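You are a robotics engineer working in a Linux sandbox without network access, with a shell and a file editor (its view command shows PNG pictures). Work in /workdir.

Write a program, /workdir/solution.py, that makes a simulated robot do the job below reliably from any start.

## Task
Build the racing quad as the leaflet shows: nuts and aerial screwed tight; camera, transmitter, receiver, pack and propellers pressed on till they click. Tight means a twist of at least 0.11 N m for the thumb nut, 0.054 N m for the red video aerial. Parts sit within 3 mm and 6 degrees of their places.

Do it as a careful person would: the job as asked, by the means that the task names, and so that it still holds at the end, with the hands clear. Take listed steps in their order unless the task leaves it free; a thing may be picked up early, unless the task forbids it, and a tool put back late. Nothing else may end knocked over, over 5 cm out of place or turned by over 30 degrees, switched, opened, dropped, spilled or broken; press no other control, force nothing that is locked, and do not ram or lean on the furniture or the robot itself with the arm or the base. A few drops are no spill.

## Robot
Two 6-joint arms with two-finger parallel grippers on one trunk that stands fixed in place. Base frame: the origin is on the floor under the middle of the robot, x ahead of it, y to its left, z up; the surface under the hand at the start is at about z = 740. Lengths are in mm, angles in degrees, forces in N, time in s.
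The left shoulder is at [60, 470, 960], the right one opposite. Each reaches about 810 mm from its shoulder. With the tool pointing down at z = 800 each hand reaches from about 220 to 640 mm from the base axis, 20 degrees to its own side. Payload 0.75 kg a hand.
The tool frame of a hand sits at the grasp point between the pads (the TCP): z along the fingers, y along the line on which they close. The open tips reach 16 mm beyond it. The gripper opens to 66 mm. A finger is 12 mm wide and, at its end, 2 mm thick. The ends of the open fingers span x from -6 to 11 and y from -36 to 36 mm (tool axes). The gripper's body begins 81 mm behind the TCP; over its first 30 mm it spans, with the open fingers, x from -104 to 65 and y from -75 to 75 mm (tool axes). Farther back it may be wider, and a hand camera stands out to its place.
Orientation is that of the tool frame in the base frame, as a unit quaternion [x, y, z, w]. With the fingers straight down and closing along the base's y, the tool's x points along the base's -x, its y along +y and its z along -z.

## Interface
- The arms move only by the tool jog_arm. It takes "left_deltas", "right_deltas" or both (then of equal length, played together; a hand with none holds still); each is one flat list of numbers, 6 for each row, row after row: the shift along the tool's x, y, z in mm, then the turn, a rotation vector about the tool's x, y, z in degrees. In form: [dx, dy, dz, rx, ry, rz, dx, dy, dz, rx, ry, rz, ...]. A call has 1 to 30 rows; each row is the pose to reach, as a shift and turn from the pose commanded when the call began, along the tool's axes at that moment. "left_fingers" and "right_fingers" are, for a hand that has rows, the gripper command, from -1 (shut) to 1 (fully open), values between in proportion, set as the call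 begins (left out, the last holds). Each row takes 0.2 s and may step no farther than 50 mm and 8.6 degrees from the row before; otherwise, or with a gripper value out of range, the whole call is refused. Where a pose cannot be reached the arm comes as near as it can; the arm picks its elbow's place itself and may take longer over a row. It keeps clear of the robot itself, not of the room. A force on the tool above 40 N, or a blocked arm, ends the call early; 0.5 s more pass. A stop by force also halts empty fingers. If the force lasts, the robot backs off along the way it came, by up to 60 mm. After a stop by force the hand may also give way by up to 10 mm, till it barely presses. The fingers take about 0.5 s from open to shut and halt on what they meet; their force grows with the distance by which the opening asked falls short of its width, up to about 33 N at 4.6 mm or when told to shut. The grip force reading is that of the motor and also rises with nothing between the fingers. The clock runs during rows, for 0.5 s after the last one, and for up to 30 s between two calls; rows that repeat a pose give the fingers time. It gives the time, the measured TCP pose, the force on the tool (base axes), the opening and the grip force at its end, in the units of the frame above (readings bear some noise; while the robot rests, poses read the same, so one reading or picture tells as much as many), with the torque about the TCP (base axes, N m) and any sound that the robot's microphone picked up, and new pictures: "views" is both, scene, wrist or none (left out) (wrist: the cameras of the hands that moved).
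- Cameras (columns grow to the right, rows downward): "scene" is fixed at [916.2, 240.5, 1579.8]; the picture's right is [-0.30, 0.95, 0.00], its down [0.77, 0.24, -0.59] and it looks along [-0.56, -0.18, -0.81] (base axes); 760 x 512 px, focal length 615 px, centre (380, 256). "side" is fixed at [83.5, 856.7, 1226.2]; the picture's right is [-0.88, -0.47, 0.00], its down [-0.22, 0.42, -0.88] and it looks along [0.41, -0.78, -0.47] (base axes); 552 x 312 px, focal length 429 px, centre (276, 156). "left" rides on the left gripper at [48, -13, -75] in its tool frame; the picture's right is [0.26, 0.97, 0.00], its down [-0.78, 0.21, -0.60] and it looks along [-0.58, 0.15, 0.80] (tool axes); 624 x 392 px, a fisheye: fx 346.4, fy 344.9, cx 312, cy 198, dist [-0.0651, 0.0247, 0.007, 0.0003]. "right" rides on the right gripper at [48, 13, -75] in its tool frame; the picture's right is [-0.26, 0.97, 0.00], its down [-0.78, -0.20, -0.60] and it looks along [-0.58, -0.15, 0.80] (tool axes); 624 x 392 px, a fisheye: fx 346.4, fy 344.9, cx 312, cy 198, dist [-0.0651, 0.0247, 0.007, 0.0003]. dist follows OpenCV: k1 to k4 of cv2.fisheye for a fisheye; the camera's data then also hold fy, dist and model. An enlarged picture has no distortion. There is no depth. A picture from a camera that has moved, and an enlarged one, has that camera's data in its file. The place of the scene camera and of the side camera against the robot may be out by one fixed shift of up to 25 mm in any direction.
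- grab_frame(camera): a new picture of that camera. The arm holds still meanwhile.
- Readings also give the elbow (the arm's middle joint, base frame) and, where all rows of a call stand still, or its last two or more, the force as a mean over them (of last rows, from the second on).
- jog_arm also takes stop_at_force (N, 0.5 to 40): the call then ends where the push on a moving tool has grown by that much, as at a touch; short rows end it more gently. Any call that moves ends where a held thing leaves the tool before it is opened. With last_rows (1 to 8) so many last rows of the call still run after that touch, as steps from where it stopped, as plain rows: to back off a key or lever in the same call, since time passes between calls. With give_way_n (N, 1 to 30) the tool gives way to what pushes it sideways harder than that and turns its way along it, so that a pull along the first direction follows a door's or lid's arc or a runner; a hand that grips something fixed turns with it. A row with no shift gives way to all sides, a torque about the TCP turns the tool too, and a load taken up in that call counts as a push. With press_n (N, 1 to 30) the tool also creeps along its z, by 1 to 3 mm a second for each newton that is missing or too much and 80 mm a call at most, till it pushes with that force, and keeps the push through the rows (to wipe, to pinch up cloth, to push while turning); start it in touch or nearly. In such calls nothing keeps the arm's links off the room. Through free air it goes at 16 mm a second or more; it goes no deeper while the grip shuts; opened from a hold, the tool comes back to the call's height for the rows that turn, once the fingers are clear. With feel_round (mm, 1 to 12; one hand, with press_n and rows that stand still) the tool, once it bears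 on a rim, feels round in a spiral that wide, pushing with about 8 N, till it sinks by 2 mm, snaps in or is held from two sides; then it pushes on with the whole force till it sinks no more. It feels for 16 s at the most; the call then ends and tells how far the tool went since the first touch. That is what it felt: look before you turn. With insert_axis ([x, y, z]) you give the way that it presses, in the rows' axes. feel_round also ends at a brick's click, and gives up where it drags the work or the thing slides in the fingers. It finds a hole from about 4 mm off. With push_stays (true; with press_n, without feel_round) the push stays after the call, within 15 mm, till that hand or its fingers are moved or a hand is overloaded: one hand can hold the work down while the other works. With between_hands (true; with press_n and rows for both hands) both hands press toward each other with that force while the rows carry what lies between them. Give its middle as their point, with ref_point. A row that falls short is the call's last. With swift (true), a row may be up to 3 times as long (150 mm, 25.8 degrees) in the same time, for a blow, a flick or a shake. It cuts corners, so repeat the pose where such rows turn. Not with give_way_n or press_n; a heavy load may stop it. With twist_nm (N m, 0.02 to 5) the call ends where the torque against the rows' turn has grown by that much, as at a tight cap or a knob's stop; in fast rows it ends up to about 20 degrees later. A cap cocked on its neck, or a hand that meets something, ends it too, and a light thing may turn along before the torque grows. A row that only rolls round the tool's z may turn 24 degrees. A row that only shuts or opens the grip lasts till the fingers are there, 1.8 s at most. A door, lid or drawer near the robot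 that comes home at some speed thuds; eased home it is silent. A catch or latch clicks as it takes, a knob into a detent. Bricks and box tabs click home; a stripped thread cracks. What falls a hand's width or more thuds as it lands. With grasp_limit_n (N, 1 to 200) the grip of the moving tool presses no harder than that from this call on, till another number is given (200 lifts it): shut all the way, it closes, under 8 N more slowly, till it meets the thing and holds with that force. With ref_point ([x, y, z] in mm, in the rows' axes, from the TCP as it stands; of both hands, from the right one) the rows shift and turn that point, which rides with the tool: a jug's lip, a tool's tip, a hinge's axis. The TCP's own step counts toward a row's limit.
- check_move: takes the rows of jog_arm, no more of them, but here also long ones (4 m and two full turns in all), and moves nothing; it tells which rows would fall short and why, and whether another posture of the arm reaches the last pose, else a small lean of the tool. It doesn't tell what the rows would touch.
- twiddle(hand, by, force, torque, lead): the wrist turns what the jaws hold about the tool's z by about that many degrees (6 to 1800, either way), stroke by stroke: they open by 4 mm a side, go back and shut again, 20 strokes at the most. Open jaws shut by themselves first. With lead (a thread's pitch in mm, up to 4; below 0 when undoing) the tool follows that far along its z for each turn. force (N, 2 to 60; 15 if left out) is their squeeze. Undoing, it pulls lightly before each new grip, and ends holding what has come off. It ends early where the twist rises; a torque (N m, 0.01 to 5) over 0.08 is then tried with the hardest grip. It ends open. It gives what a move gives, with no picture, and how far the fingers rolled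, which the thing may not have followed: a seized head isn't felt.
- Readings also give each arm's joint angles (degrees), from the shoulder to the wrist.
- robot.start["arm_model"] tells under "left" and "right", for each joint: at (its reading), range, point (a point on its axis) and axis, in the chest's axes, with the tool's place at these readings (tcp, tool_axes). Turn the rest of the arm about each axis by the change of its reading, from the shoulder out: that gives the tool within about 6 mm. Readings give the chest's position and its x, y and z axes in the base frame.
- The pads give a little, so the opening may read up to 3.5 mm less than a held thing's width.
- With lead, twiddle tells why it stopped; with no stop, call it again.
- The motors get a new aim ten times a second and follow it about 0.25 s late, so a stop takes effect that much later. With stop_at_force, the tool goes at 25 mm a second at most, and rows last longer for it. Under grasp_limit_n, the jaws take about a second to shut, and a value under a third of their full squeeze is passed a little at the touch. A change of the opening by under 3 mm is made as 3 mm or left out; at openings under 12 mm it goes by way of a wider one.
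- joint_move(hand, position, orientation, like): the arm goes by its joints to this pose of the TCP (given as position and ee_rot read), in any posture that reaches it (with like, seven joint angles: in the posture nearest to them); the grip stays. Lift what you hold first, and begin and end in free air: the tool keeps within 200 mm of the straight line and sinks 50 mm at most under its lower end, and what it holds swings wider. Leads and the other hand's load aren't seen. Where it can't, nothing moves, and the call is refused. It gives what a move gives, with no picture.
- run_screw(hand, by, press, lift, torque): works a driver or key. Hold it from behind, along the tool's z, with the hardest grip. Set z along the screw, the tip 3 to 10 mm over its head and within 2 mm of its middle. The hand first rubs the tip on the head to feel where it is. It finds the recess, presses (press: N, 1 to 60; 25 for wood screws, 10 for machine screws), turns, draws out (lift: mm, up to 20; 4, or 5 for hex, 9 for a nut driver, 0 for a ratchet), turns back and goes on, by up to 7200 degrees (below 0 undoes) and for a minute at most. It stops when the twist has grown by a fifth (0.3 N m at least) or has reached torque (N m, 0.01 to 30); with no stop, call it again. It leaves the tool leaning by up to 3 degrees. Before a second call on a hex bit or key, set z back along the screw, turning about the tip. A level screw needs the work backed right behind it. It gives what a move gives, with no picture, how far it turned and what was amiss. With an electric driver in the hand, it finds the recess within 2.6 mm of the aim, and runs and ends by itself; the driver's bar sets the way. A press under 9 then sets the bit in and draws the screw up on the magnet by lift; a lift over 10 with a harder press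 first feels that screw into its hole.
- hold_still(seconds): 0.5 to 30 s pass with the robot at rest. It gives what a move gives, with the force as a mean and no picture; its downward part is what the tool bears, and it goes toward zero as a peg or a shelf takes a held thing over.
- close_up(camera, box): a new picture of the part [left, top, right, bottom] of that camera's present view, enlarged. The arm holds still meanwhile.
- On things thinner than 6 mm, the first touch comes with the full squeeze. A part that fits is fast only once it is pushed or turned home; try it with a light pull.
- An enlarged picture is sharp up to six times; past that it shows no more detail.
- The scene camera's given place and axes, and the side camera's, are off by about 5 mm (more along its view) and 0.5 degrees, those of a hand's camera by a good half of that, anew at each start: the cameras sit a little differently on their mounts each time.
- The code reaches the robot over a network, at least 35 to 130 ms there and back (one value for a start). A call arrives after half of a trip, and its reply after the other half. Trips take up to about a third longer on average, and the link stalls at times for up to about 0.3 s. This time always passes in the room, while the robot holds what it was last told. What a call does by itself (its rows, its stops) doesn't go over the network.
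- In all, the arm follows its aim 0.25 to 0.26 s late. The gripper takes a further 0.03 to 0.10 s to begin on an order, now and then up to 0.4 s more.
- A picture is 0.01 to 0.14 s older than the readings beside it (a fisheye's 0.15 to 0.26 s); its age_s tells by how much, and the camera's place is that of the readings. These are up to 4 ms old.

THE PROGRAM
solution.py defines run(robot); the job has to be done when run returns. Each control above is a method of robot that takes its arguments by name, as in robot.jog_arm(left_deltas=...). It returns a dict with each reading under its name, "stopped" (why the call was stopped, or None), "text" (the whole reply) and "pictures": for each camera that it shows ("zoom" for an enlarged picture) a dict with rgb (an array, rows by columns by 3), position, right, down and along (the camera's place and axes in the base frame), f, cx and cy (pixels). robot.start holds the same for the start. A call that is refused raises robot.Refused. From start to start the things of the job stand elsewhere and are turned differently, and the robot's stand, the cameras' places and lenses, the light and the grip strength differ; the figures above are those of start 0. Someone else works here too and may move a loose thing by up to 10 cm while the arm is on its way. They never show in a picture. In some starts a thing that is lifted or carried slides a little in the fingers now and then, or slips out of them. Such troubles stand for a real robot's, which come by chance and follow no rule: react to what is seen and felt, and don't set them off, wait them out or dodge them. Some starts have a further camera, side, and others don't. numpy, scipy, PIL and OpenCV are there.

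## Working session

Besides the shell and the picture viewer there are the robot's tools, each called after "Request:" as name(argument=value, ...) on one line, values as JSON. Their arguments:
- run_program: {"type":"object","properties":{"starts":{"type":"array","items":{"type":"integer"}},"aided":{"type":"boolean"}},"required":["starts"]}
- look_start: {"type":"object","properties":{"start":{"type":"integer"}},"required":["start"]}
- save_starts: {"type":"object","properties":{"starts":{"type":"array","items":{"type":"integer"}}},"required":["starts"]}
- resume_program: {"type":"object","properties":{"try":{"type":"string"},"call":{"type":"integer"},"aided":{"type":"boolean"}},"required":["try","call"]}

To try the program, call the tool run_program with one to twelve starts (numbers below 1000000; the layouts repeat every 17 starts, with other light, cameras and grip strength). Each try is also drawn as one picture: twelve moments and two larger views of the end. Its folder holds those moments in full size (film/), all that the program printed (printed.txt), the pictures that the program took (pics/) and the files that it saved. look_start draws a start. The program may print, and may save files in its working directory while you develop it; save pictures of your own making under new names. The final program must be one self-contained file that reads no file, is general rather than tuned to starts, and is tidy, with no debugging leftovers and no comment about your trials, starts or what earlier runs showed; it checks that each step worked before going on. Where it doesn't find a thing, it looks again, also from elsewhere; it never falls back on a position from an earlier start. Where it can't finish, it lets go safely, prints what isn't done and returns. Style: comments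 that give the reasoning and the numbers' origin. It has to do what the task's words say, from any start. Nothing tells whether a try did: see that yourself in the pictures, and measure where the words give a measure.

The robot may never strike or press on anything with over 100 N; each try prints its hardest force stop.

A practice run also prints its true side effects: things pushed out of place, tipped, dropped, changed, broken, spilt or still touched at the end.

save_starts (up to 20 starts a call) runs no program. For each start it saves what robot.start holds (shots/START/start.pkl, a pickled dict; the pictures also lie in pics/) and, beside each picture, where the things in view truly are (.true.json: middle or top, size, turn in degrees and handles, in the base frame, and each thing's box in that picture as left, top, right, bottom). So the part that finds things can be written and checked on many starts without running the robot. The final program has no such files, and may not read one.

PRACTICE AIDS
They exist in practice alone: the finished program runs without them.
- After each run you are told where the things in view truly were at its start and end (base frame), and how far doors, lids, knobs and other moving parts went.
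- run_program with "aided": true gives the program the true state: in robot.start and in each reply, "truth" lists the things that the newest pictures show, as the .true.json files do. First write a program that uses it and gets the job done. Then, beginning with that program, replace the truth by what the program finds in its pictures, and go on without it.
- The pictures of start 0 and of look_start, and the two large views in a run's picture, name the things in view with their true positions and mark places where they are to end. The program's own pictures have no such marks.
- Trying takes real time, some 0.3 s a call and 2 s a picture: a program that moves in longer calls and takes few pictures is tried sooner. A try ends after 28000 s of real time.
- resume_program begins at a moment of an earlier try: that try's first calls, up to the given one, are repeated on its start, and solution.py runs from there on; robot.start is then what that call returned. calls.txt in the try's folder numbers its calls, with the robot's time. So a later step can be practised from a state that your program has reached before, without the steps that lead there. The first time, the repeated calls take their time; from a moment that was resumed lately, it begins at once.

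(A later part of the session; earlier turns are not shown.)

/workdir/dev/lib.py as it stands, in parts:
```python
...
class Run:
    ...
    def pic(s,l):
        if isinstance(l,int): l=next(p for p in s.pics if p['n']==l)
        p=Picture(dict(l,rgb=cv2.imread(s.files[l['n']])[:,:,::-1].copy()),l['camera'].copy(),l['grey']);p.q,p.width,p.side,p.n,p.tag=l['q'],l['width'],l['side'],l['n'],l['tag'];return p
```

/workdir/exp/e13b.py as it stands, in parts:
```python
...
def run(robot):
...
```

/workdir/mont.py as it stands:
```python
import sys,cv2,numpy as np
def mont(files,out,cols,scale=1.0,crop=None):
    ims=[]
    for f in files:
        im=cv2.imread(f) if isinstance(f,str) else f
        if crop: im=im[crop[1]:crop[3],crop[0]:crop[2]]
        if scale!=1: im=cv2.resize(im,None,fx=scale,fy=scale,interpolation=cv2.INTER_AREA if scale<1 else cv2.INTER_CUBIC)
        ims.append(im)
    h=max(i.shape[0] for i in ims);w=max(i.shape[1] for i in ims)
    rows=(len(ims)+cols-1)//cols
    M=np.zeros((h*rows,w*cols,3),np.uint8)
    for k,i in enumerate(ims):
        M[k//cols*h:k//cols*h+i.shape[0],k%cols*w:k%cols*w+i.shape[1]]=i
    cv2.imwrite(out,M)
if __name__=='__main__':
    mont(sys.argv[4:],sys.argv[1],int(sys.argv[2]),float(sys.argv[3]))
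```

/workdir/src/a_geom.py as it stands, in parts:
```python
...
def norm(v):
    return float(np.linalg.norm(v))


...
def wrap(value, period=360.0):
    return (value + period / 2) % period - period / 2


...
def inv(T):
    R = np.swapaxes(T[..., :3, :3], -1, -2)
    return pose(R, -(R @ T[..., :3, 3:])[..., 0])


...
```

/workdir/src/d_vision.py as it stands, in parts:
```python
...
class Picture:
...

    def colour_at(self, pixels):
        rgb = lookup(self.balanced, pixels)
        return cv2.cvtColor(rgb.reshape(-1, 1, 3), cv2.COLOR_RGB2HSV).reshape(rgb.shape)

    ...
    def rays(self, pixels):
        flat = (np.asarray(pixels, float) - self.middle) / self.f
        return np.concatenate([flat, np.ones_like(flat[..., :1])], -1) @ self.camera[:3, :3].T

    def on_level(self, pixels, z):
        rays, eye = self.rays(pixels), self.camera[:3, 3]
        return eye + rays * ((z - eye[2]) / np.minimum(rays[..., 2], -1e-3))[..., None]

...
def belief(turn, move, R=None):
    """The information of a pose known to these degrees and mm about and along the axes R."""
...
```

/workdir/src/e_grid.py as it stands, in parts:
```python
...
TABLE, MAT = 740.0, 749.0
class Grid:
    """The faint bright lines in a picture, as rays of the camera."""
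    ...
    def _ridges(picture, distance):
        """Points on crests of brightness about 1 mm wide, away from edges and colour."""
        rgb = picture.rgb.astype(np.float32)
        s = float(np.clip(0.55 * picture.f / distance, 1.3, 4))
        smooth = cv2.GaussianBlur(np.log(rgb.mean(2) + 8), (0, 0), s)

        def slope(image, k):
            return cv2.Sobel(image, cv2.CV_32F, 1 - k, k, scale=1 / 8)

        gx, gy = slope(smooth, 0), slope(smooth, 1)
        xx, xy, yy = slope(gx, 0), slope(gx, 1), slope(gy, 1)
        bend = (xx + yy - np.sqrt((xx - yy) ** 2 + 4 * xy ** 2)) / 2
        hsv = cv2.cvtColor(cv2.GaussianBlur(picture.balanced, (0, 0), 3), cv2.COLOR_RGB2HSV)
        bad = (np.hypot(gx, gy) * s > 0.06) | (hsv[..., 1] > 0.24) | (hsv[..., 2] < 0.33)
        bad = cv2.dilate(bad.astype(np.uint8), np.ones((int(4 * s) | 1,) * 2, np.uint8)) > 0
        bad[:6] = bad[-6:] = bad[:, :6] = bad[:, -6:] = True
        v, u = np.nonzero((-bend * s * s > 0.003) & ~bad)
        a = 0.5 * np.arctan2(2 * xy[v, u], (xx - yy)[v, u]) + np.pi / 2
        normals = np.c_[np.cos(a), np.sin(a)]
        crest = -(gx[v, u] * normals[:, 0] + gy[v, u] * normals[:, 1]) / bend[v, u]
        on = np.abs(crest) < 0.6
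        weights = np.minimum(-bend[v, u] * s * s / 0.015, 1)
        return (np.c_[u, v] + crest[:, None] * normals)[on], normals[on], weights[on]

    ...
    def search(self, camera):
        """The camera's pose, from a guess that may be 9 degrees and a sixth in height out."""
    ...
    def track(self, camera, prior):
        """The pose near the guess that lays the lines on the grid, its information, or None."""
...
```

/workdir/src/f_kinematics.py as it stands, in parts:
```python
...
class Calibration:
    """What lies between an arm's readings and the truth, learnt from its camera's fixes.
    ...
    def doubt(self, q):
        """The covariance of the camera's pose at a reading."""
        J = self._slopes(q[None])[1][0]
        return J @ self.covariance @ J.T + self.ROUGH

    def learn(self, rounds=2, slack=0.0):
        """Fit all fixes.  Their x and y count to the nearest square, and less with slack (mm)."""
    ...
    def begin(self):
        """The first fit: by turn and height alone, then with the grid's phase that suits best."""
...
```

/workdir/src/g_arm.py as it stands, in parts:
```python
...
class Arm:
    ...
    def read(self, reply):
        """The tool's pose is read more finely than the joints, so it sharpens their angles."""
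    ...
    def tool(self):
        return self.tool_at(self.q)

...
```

```bash
cd /workdir
cat > dev/t_cal2.py <<'E'
exec(open('/workdir/dev/lib.py').read())
bad=[]
for name in sorted(glob.glob('runs/01[34]_*')):
  r=Run(name[5:])
  for k,(h,sg) in enumerate((('left',1),('right',-1))):
    M=r.notes[0]['mount'][k];C=Calibration(np.array([60,470.*sg,960]),M);P=[];out=[]
    for i,l in enumerate([l for l in r.pics if l['tag']=='survey' and l['side']==h]):
        p=r.pic(l);p.camera=C.tool(p.q)@M;g=Grid(p);o=g.search(p.camera) if g.usable else None
        if o: C.fixes.append((p.q,o[0],np.linalg.inv(o[1]+belief(30,100))));P.append((i,p,g,o))
        else: out.append(f'{i}:none')
    m=C.begin();m[:,:3]*=57.3
    for (i,p,g,o),e,f in zip(P,m,C.fixes):
        if norm(e[:3])>.5 or norm(e[3:])>2.5:
            out.append(f'{i}:{e.round(1)} sd{(np.sqrt(np.diag(f[2]))*[57,57,57,1,1,1]).round(1)[[0,1,5]]}');im=p.rgb[:,:,::-1].copy();p.camera=o[0]
            px=g.rays[:,:2]/g.rays[:,2:]*p.f+p.middle;w=p.on_level(px,MAT);on=np.abs(wrap(w[np.arange(len(w)),g.axis],20))<.5
            for a,b in zip(px.astype(int),on): im[a[1],a[0]]=(0,200,0) if b else (0,0,255)
            bad.append(im)
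    print(name[9:],h[0],*out)
mont(bad[:8],'pics/m.png',4,.62)
E
python3 dev/t_cal2.py
```

```text
start3 l 0:none 5:[ 0.  -0.4  0.1 -2.2 -1.  -1.4] sd[0.  0.  0.1]
start3 r 3:[-0.1  0.6  0.   2.6  0.4  0.7] sd[0. 0. 0.]
start17 l
start17 r 0:none 1:[-0.6 -0.4 -0.2 -1.9  3.   1. ] sd[0.  0.  0.2] 2:[-0.4 -0.7 -0.3 -1.8  2.7 -0.2] sd[0.  0.  0.3] 3:[ 1.4  1.7  0.3 -9.5 -6.4  1.2] sd[0.  0.  0.1]
start18 l 0:none 2:[ 0.4  0.2  0.1 -0.4 -1.6  2.6] sd[0.  0.1 0.4]
start18 r
start19 l
start19 r 2:[ 0.1  0.5  0.   2.6 -0.3  0. ] sd[0.  0.1 0.2]
start21 l 0:none
start21 r 2:[-0.9 -1.8 -0.1 -7.2  3.8 -2.4] sd[0.1 0.  0.3] 5:[ 0.4  0.4  0.   0.8 -2.6  1.2] sd[0.  0.  0.1]
start22 l 3:[ 0.1  0.6  0.   3.3 -0.3  0.2] sd[0.  0.  0.1]
start22 r 0:none 2:[ 1.3  1.4  0.4  8.7 -6.  -5. ] sd[0.  0.1 0.3]
start23 l 0:[-2.3  2.6 -1.7  0.3 -8.7 23.2] sd[0.1 0.1 0.9] 2:[-0.9  0.6  0.   4.3  1.8 -6.2] sd[0.  0.1 0.4]
start23 r
start24 l 0:none 2:none
start24 r 2:[ 0.3  1.4  0.1  6.7 -1.8  0.8] sd[0.  0.  0.1] 3:[ 0.1  0.6  0.   3.7 -0.7  0.3] sd[0. 0. 0.] 5:[-0.2 -0.6 -0.2 -2.6  1.7 -1.6] sd[0.  0.  0.1] 8:[0.1 1.  0.1 8.8 0.5 0.6] sd[0.  0.  0.1]
start25 l
start25 r 0:none
```

View /workdir/pics/m.png

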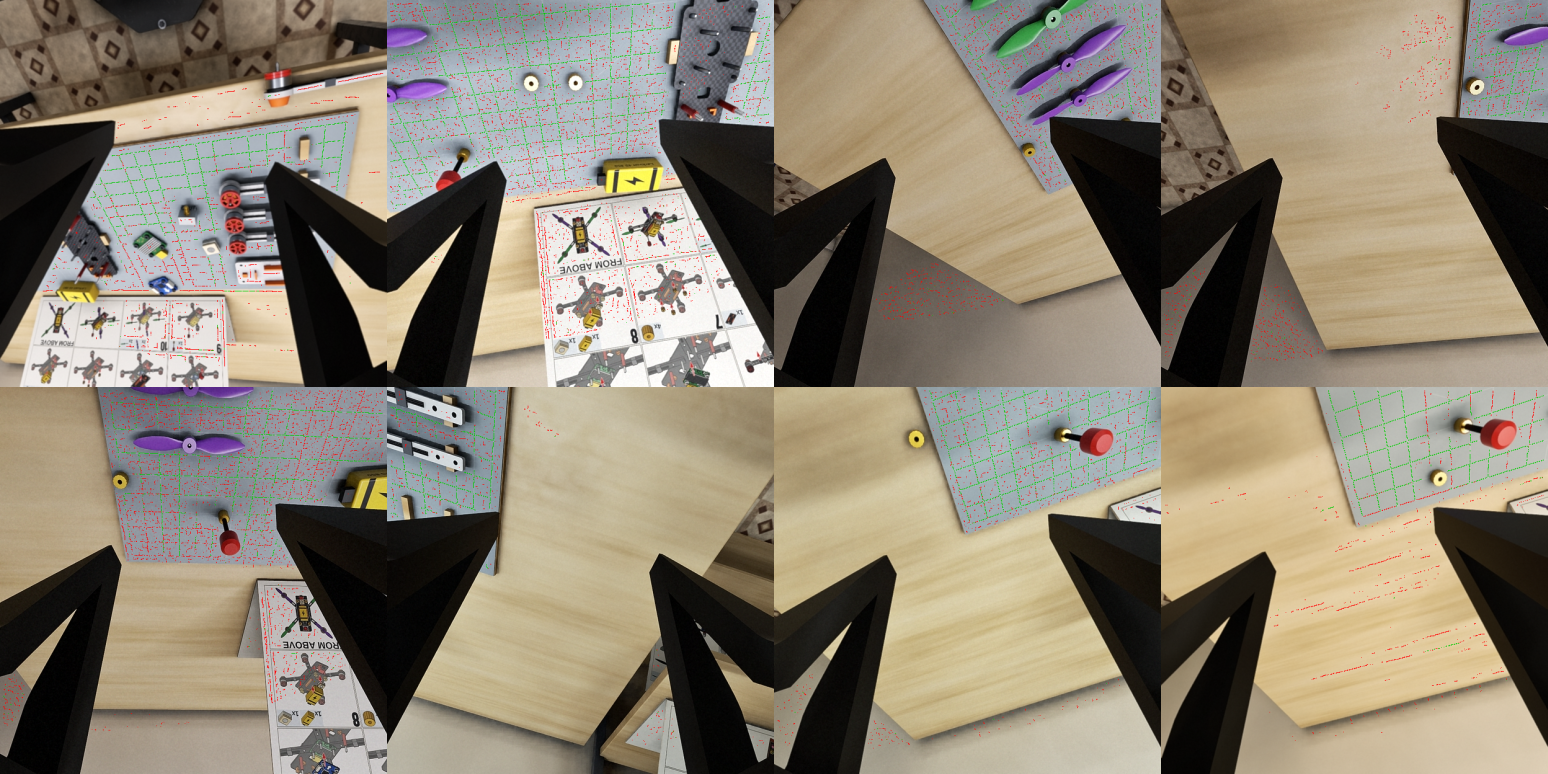

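```bash
cd /workdir && python3 - <<'E'
s=open('src/e_grid.py').read()
s=s.replace('''        hsv = cv2.cvtColor(cv2.GaussianBlur(picture.balanced, (0, 0), 3), cv2.COLOR_RGB2HSV)
        bad = (np.hypot(gx, gy) * s > 0.06) | (hsv[..., 1] > 0.24) | (hsv[..., 2] < 0.33)
''','''        bad = (np.hypot(gx, gy) * s > 0.06) | ~picture.like_mat()
''')
s=s.replace('''        on = np.abs(crest) < 0.6
''','''        # Grain makes short crests, a line long ones.
        crests = np.zeros(bad.shape, np.uint8)
        crests[v, u] = np.abs(crest) < 0.6
        _, labels, stats, _ = cv2.connectedComponentsWithStats(crests)
        on = (crests[v, u] > 0) & (stats[labels[v, u], 2:4].max(1) > 5 * s + 2)
''')
open('src/e_grid.py','w').write(s)
s=open('src/d_vision.py').read()
s=s.replace('''    def colour_at(self''','''    def like_mat(self):
        """Where the picture has the mat's tint, which the wood, the paper and the floor lack."""
        red, green, blue = cv2.split(cv2.GaussianBlur(self.balanced, (0, 0), 3))
        return (green > 0.33) & (np.abs(blue - red - 0.09 * green) < 0.1 * green) \\
            & (np.abs(blue + red - 2 * green) < 0.12 * green)

    def colour_at(self''')
open('src/d_vision.py','w').write(s)
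s=open('dev/t_cal2.py').read()
s=s.replace("    m=C.begin();m[:,:3]*=57.3\n","""    m=C.begin();F=[];P=[]
    for i,l in enumerate([l for l in r.pics if l['tag']=='survey' and l['side']==h]):
        p=r.pic(l);p.camera=C.tool(p.q)@M;g=Grid(p);o=g.track(p.camera,np.linalg.inv(C.doubt(p.q))/4) if g.usable else None
        if o: F.append((p.q,o[0],np.linalg.inv(o[1]+belief(30,100))));P.append((i,p,g,o))
    C.fixes=F;m=C.learn(3);m[:,:3]*=57.3;out.append(f'n={len(F)} {m.std(0)}')
""")
open('dev/t_cal2.py','w').write(s)
E
python3 dev/t_cal2.py
```

```text
start3 l n=9 [0.1  0.07 0.08 0.24 0.51 0.43]
start3 r n=9 [0.04 0.04 0.06 0.29 0.25 0.16]
start17 l n=9 [0.05 0.06 0.04 0.2  0.22 0.24]
start17 r n=9 [0.11 0.09 0.11 0.42 0.5  0.24]
start18 l n=9 [0.05 0.07 0.06 0.21 0.44 0.47]
start18 r n=9 [0.07 0.07 0.02 0.18 0.29 0.24]
start19 l n=9 [0.07 0.14 0.05 0.57 0.37 0.38]
start19 r n=9 [0.08 0.09 0.05 0.42 0.43 0.38]
start21 l n=9 [0.04 0.14 0.05 0.88 0.28 0.35]
start21 r n=9 [0.07 0.05 0.08 0.35 0.42 0.37]
start22 l n=9 [0.07 0.06 0.04 0.3  0.48 0.27]
start22 r n=9 [0.1  0.03 0.03 0.17 0.34 0.38]
start23 l 0:none n=8 [0.12 0.09 0.06 0.47 0.6  0.36]
start23 r n=9 [0.07 0.13 0.03 0.53 0.28 0.43]
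start24 l n=9 [0.05 0.1  0.06 0.55 0.41 0.32]
start24 r n=9 [0.05 0.16 0.06 0.69 0.26 0.35]
start25 l n=9 [0.08 0.06 0.06 0.36 0.35 0.27]
start25 r n=9 [0.06 0.06 0.09 0.41 0.31 0.35]Traceback (most recent call last):
  File "/workdir/dev/t_cal2.py", line 23, in <module>
    mont(bad[:8],'pics/m.png',4,.62)
    ~~~~^^^^^^^^^^^^^^^^^^^^^^^^^^^^
  File "/workdir/mont.py", line 9, in mont
    h=max(i.shape[0] for i in ims);w=max(i.shape[1] for i in ims)
ValueError: max() iterable argument is empty
```

View /workdir/pics/m.png

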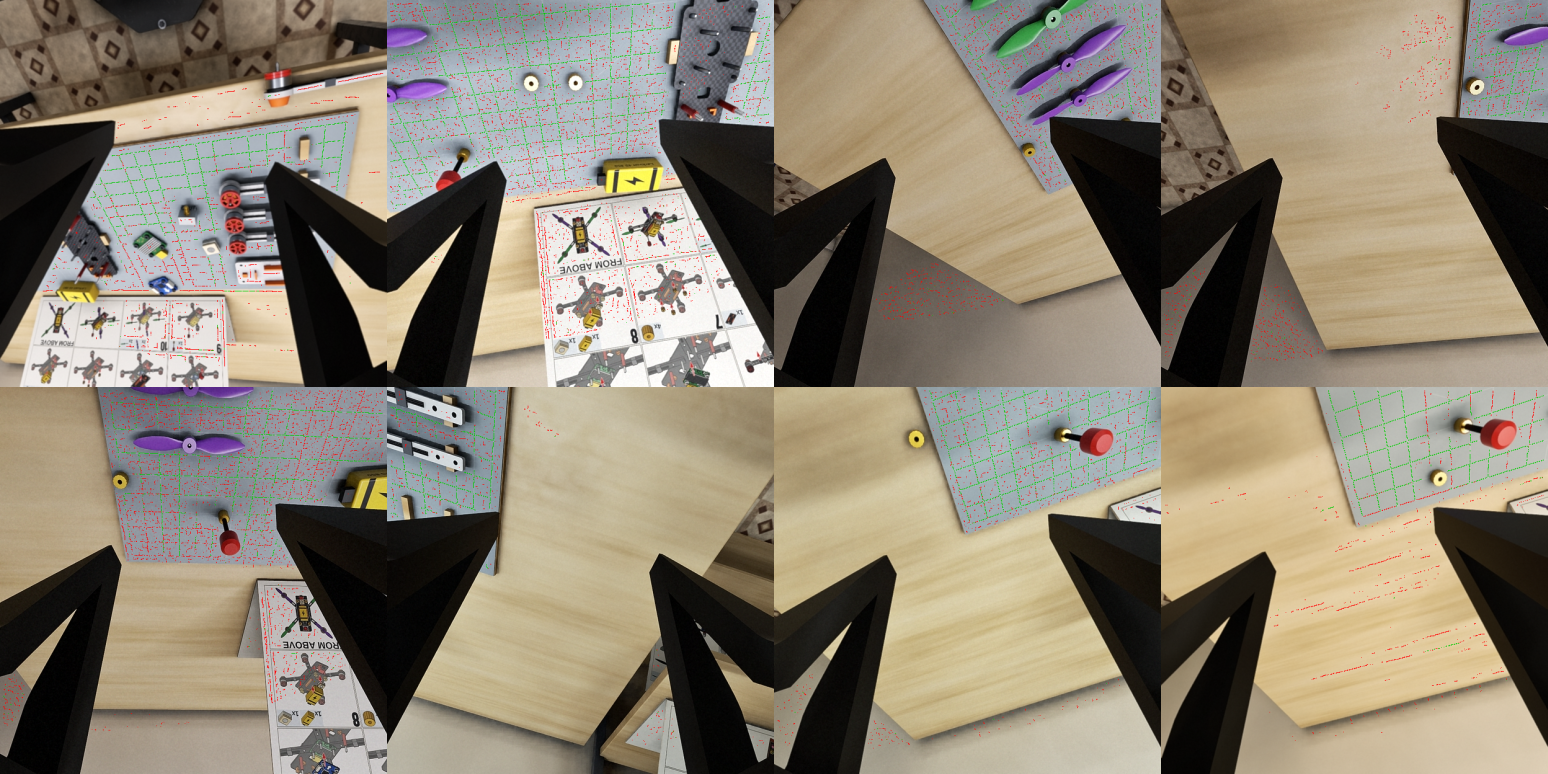

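```bash
cd /workdir && ls -la . src dev exp runs && wc -l src/*.py
```

```text
.:
total 116
drwxr-xr-x  9 agent agent  4096 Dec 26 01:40 .
drwxr-xr-x 22 root  root   4096 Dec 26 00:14 ..
-rw-r--r--  1 agent agent   400 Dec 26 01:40 build.py
drwxr-xr-x  2 agent agent  4096 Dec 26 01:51 dev
drwxr-xr-x  2 agent agent  4096 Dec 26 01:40 exp
-rw-r--r--  1 agent agent   724 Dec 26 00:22 mont.py
drwxr-xr-x  2 agent agent  4096 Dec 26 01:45 pics
drwxr-xr-x 25 agent agent  4096 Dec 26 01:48 runs
drwxr-xr-x 19 agent agent  4096 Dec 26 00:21 shots
-rw-r--r--  1 agent agent 58833 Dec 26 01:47 solution.py
drwxr-xr-x  2 agent agent  4096 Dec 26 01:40 src
drwxr-xr-x  3 agent agent  4096 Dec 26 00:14 start0
-rw-r--r--  1 agent agent   236 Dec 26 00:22 truth.py

dev:
total 137224
drwxr-xr-x 2 agent agent     4096 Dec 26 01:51 .
drwxr-xr-x 9 agent agent     4096 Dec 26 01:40 ..
-rw-r--r-- 1 agent agent     1978 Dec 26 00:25 base0.py
-rw-r--r-- 1 agent agent     3347 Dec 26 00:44 base1.py
-rw-r--r-- 1 agent agent     6222 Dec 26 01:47 c_models_guess.py
-rw-r--r-- 1 agent agent   167327 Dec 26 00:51 cal0.pkl
-rw-r--r-- 1 agent agent      862 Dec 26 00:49 cal0.py
-rw-r--r-- 1 agent agent     2750 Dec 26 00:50 cal1.py
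-rw-r--r-- 1 agent agent     4973 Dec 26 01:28 dims.py
-rw-r--r-- 1 agent agent     1828 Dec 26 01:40 fake.py
-rw-r--r-- 1 agent agent     4197 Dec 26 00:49 grid0.py
-rw-r--r-- 1 agent agent     1197 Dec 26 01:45 hand0.py
-rw-r--r-- 1 agent agent     2371 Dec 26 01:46 hand1.py
-rw-r--r-- 1 agent agent       93 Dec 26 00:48 id.py
-rw-r--r-- 1 agent agent     1257 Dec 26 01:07 idlib.py
-rw-r--r-- 1 agent agent      798 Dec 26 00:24 kin0.py
-rw-r--r-- 1 agent agent     2147 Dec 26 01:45 lib.py
-rw-r--r-- 1 agent agent     1628 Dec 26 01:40 logwrap.py
-rw-r--r-- 1 agent agent      780 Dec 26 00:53 ortho.py
-rw-r--r-- 1 agent agent      847 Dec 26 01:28 ruler.py
-rw-r--r-- 1 agent agent      872 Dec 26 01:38 t_cal.py
-rw-r--r-- 1 agent agent     1518 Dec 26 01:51 t_cal2.py
-rw-r--r-- 1 agent agent     1106 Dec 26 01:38 t_lag.py
-rw-r--r-- 1 agent agent 86474069 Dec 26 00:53 views0.pkl
-rw-r--r-- 1 agent agent     1155 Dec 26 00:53 views0.py
-rw-r--r-- 1 agent agent 53759182 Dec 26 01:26 views3.pkl
-rw-r--r-- 1 agent agent      909 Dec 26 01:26 views3.py

exp:
total 16
drwxr-xr-x 2 agent agent 4096 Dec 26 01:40 .
drwxr-xr-x 9 agent agent 4096 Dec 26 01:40 ..
-rw-r--r-- 1 agent agent 2508 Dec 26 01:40 e13.py
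-rw-r--r-- 1 agent agent 2497 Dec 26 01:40 e13b.py

runs:
total 100
drwxr-xr-x 25 agent agent 4096 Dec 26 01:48 .
drwxr-xr-x  9 agent agent 4096 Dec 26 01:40 ..
drwxr-xr-x  4 agent agent 4096 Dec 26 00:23 002_start1
drwxr-xr-x  4 agent agent 4096 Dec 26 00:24 003_start1
drwxr-xr-x  4 agent agent 4096 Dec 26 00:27 004_start0
drwxr-xr-x  4 agent agent 4096 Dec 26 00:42 005_start0
drwxr-xr-x  4 agent agent 4096 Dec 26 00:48 006_start3
drwxr-xr-x  4 agent agent 4096 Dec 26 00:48 006_start4
drwxr-xr-x  4 agent agent 4096 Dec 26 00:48 006_start6
drwxr-xr-x  4 agent agent 4096 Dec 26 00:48 006_start9
drwxr-xr-x  4 agent agent 4096 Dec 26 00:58 007_start3
drwxr-xr-x  4 agent agent 4096 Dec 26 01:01 008_start3
drwxr-xr-x  4 agent agent 4096 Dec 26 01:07 009_start5
drwxr-xr-x  4 agent agent 4096 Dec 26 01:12 010_start5
drwxr-xr-x  4 agent agent 4096 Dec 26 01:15 011_start12
drwxr-xr-x  4 agent agent 4096 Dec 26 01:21 012_start12
drwxr-xr-x  4 agent agent 4096 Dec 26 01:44 013_start3
drwxr-xr-x  4 agent agent 4096 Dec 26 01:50 014_start17
drwxr-xr-x  4 agent agent 4096 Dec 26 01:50 014_start18
drwxr-xr-x  4 agent agent 4096 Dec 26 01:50 014_start19
drwxr-xr-x  4 agent agent 4096 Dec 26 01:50 014_start21
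drwxr-xr-x  4 agent agent 4096 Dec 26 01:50 014_start22
drwxr-xr-x  4 agent agent 4096 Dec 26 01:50 014_start23
drwxr-xr-x  4 agent agent 4096 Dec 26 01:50 014_start24
drwxr-xr-x  4 agent agent 4096 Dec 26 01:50 014_start25

src:
total 76
drwxr-xr-x 2 agent agent  4096 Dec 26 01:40 .
drwxr-xr-x 9 agent agent  4096 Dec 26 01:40 ..
-rw-r--r-- 1 agent agent  3404 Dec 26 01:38 a_geom.py
-rw-r--r-- 1 agent agent  9708 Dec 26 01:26 b_shape.py
-rw-r--r-- 1 agent agent  6734 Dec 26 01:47 c_models.py
-rw-r--r-- 1 agent agent 13449 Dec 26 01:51 d_vision.py
-rw-r--r-- 1 agent agent  6196 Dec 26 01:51 e_grid.py
-rw-r--r-- 1 agent agent  6708 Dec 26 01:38 f_kinematics.py
-rw-r--r-- 1 agent agent  8974 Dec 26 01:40 g_arm.py
  124 src/a_geom.py
  194 src/b_shape.py
  138 src/c_models.py
  253 src/d_vision.py
  115 src/e_grid.py
  145 src/f_kinematics.py
  175 src/g_arm.py
 1144 total
```

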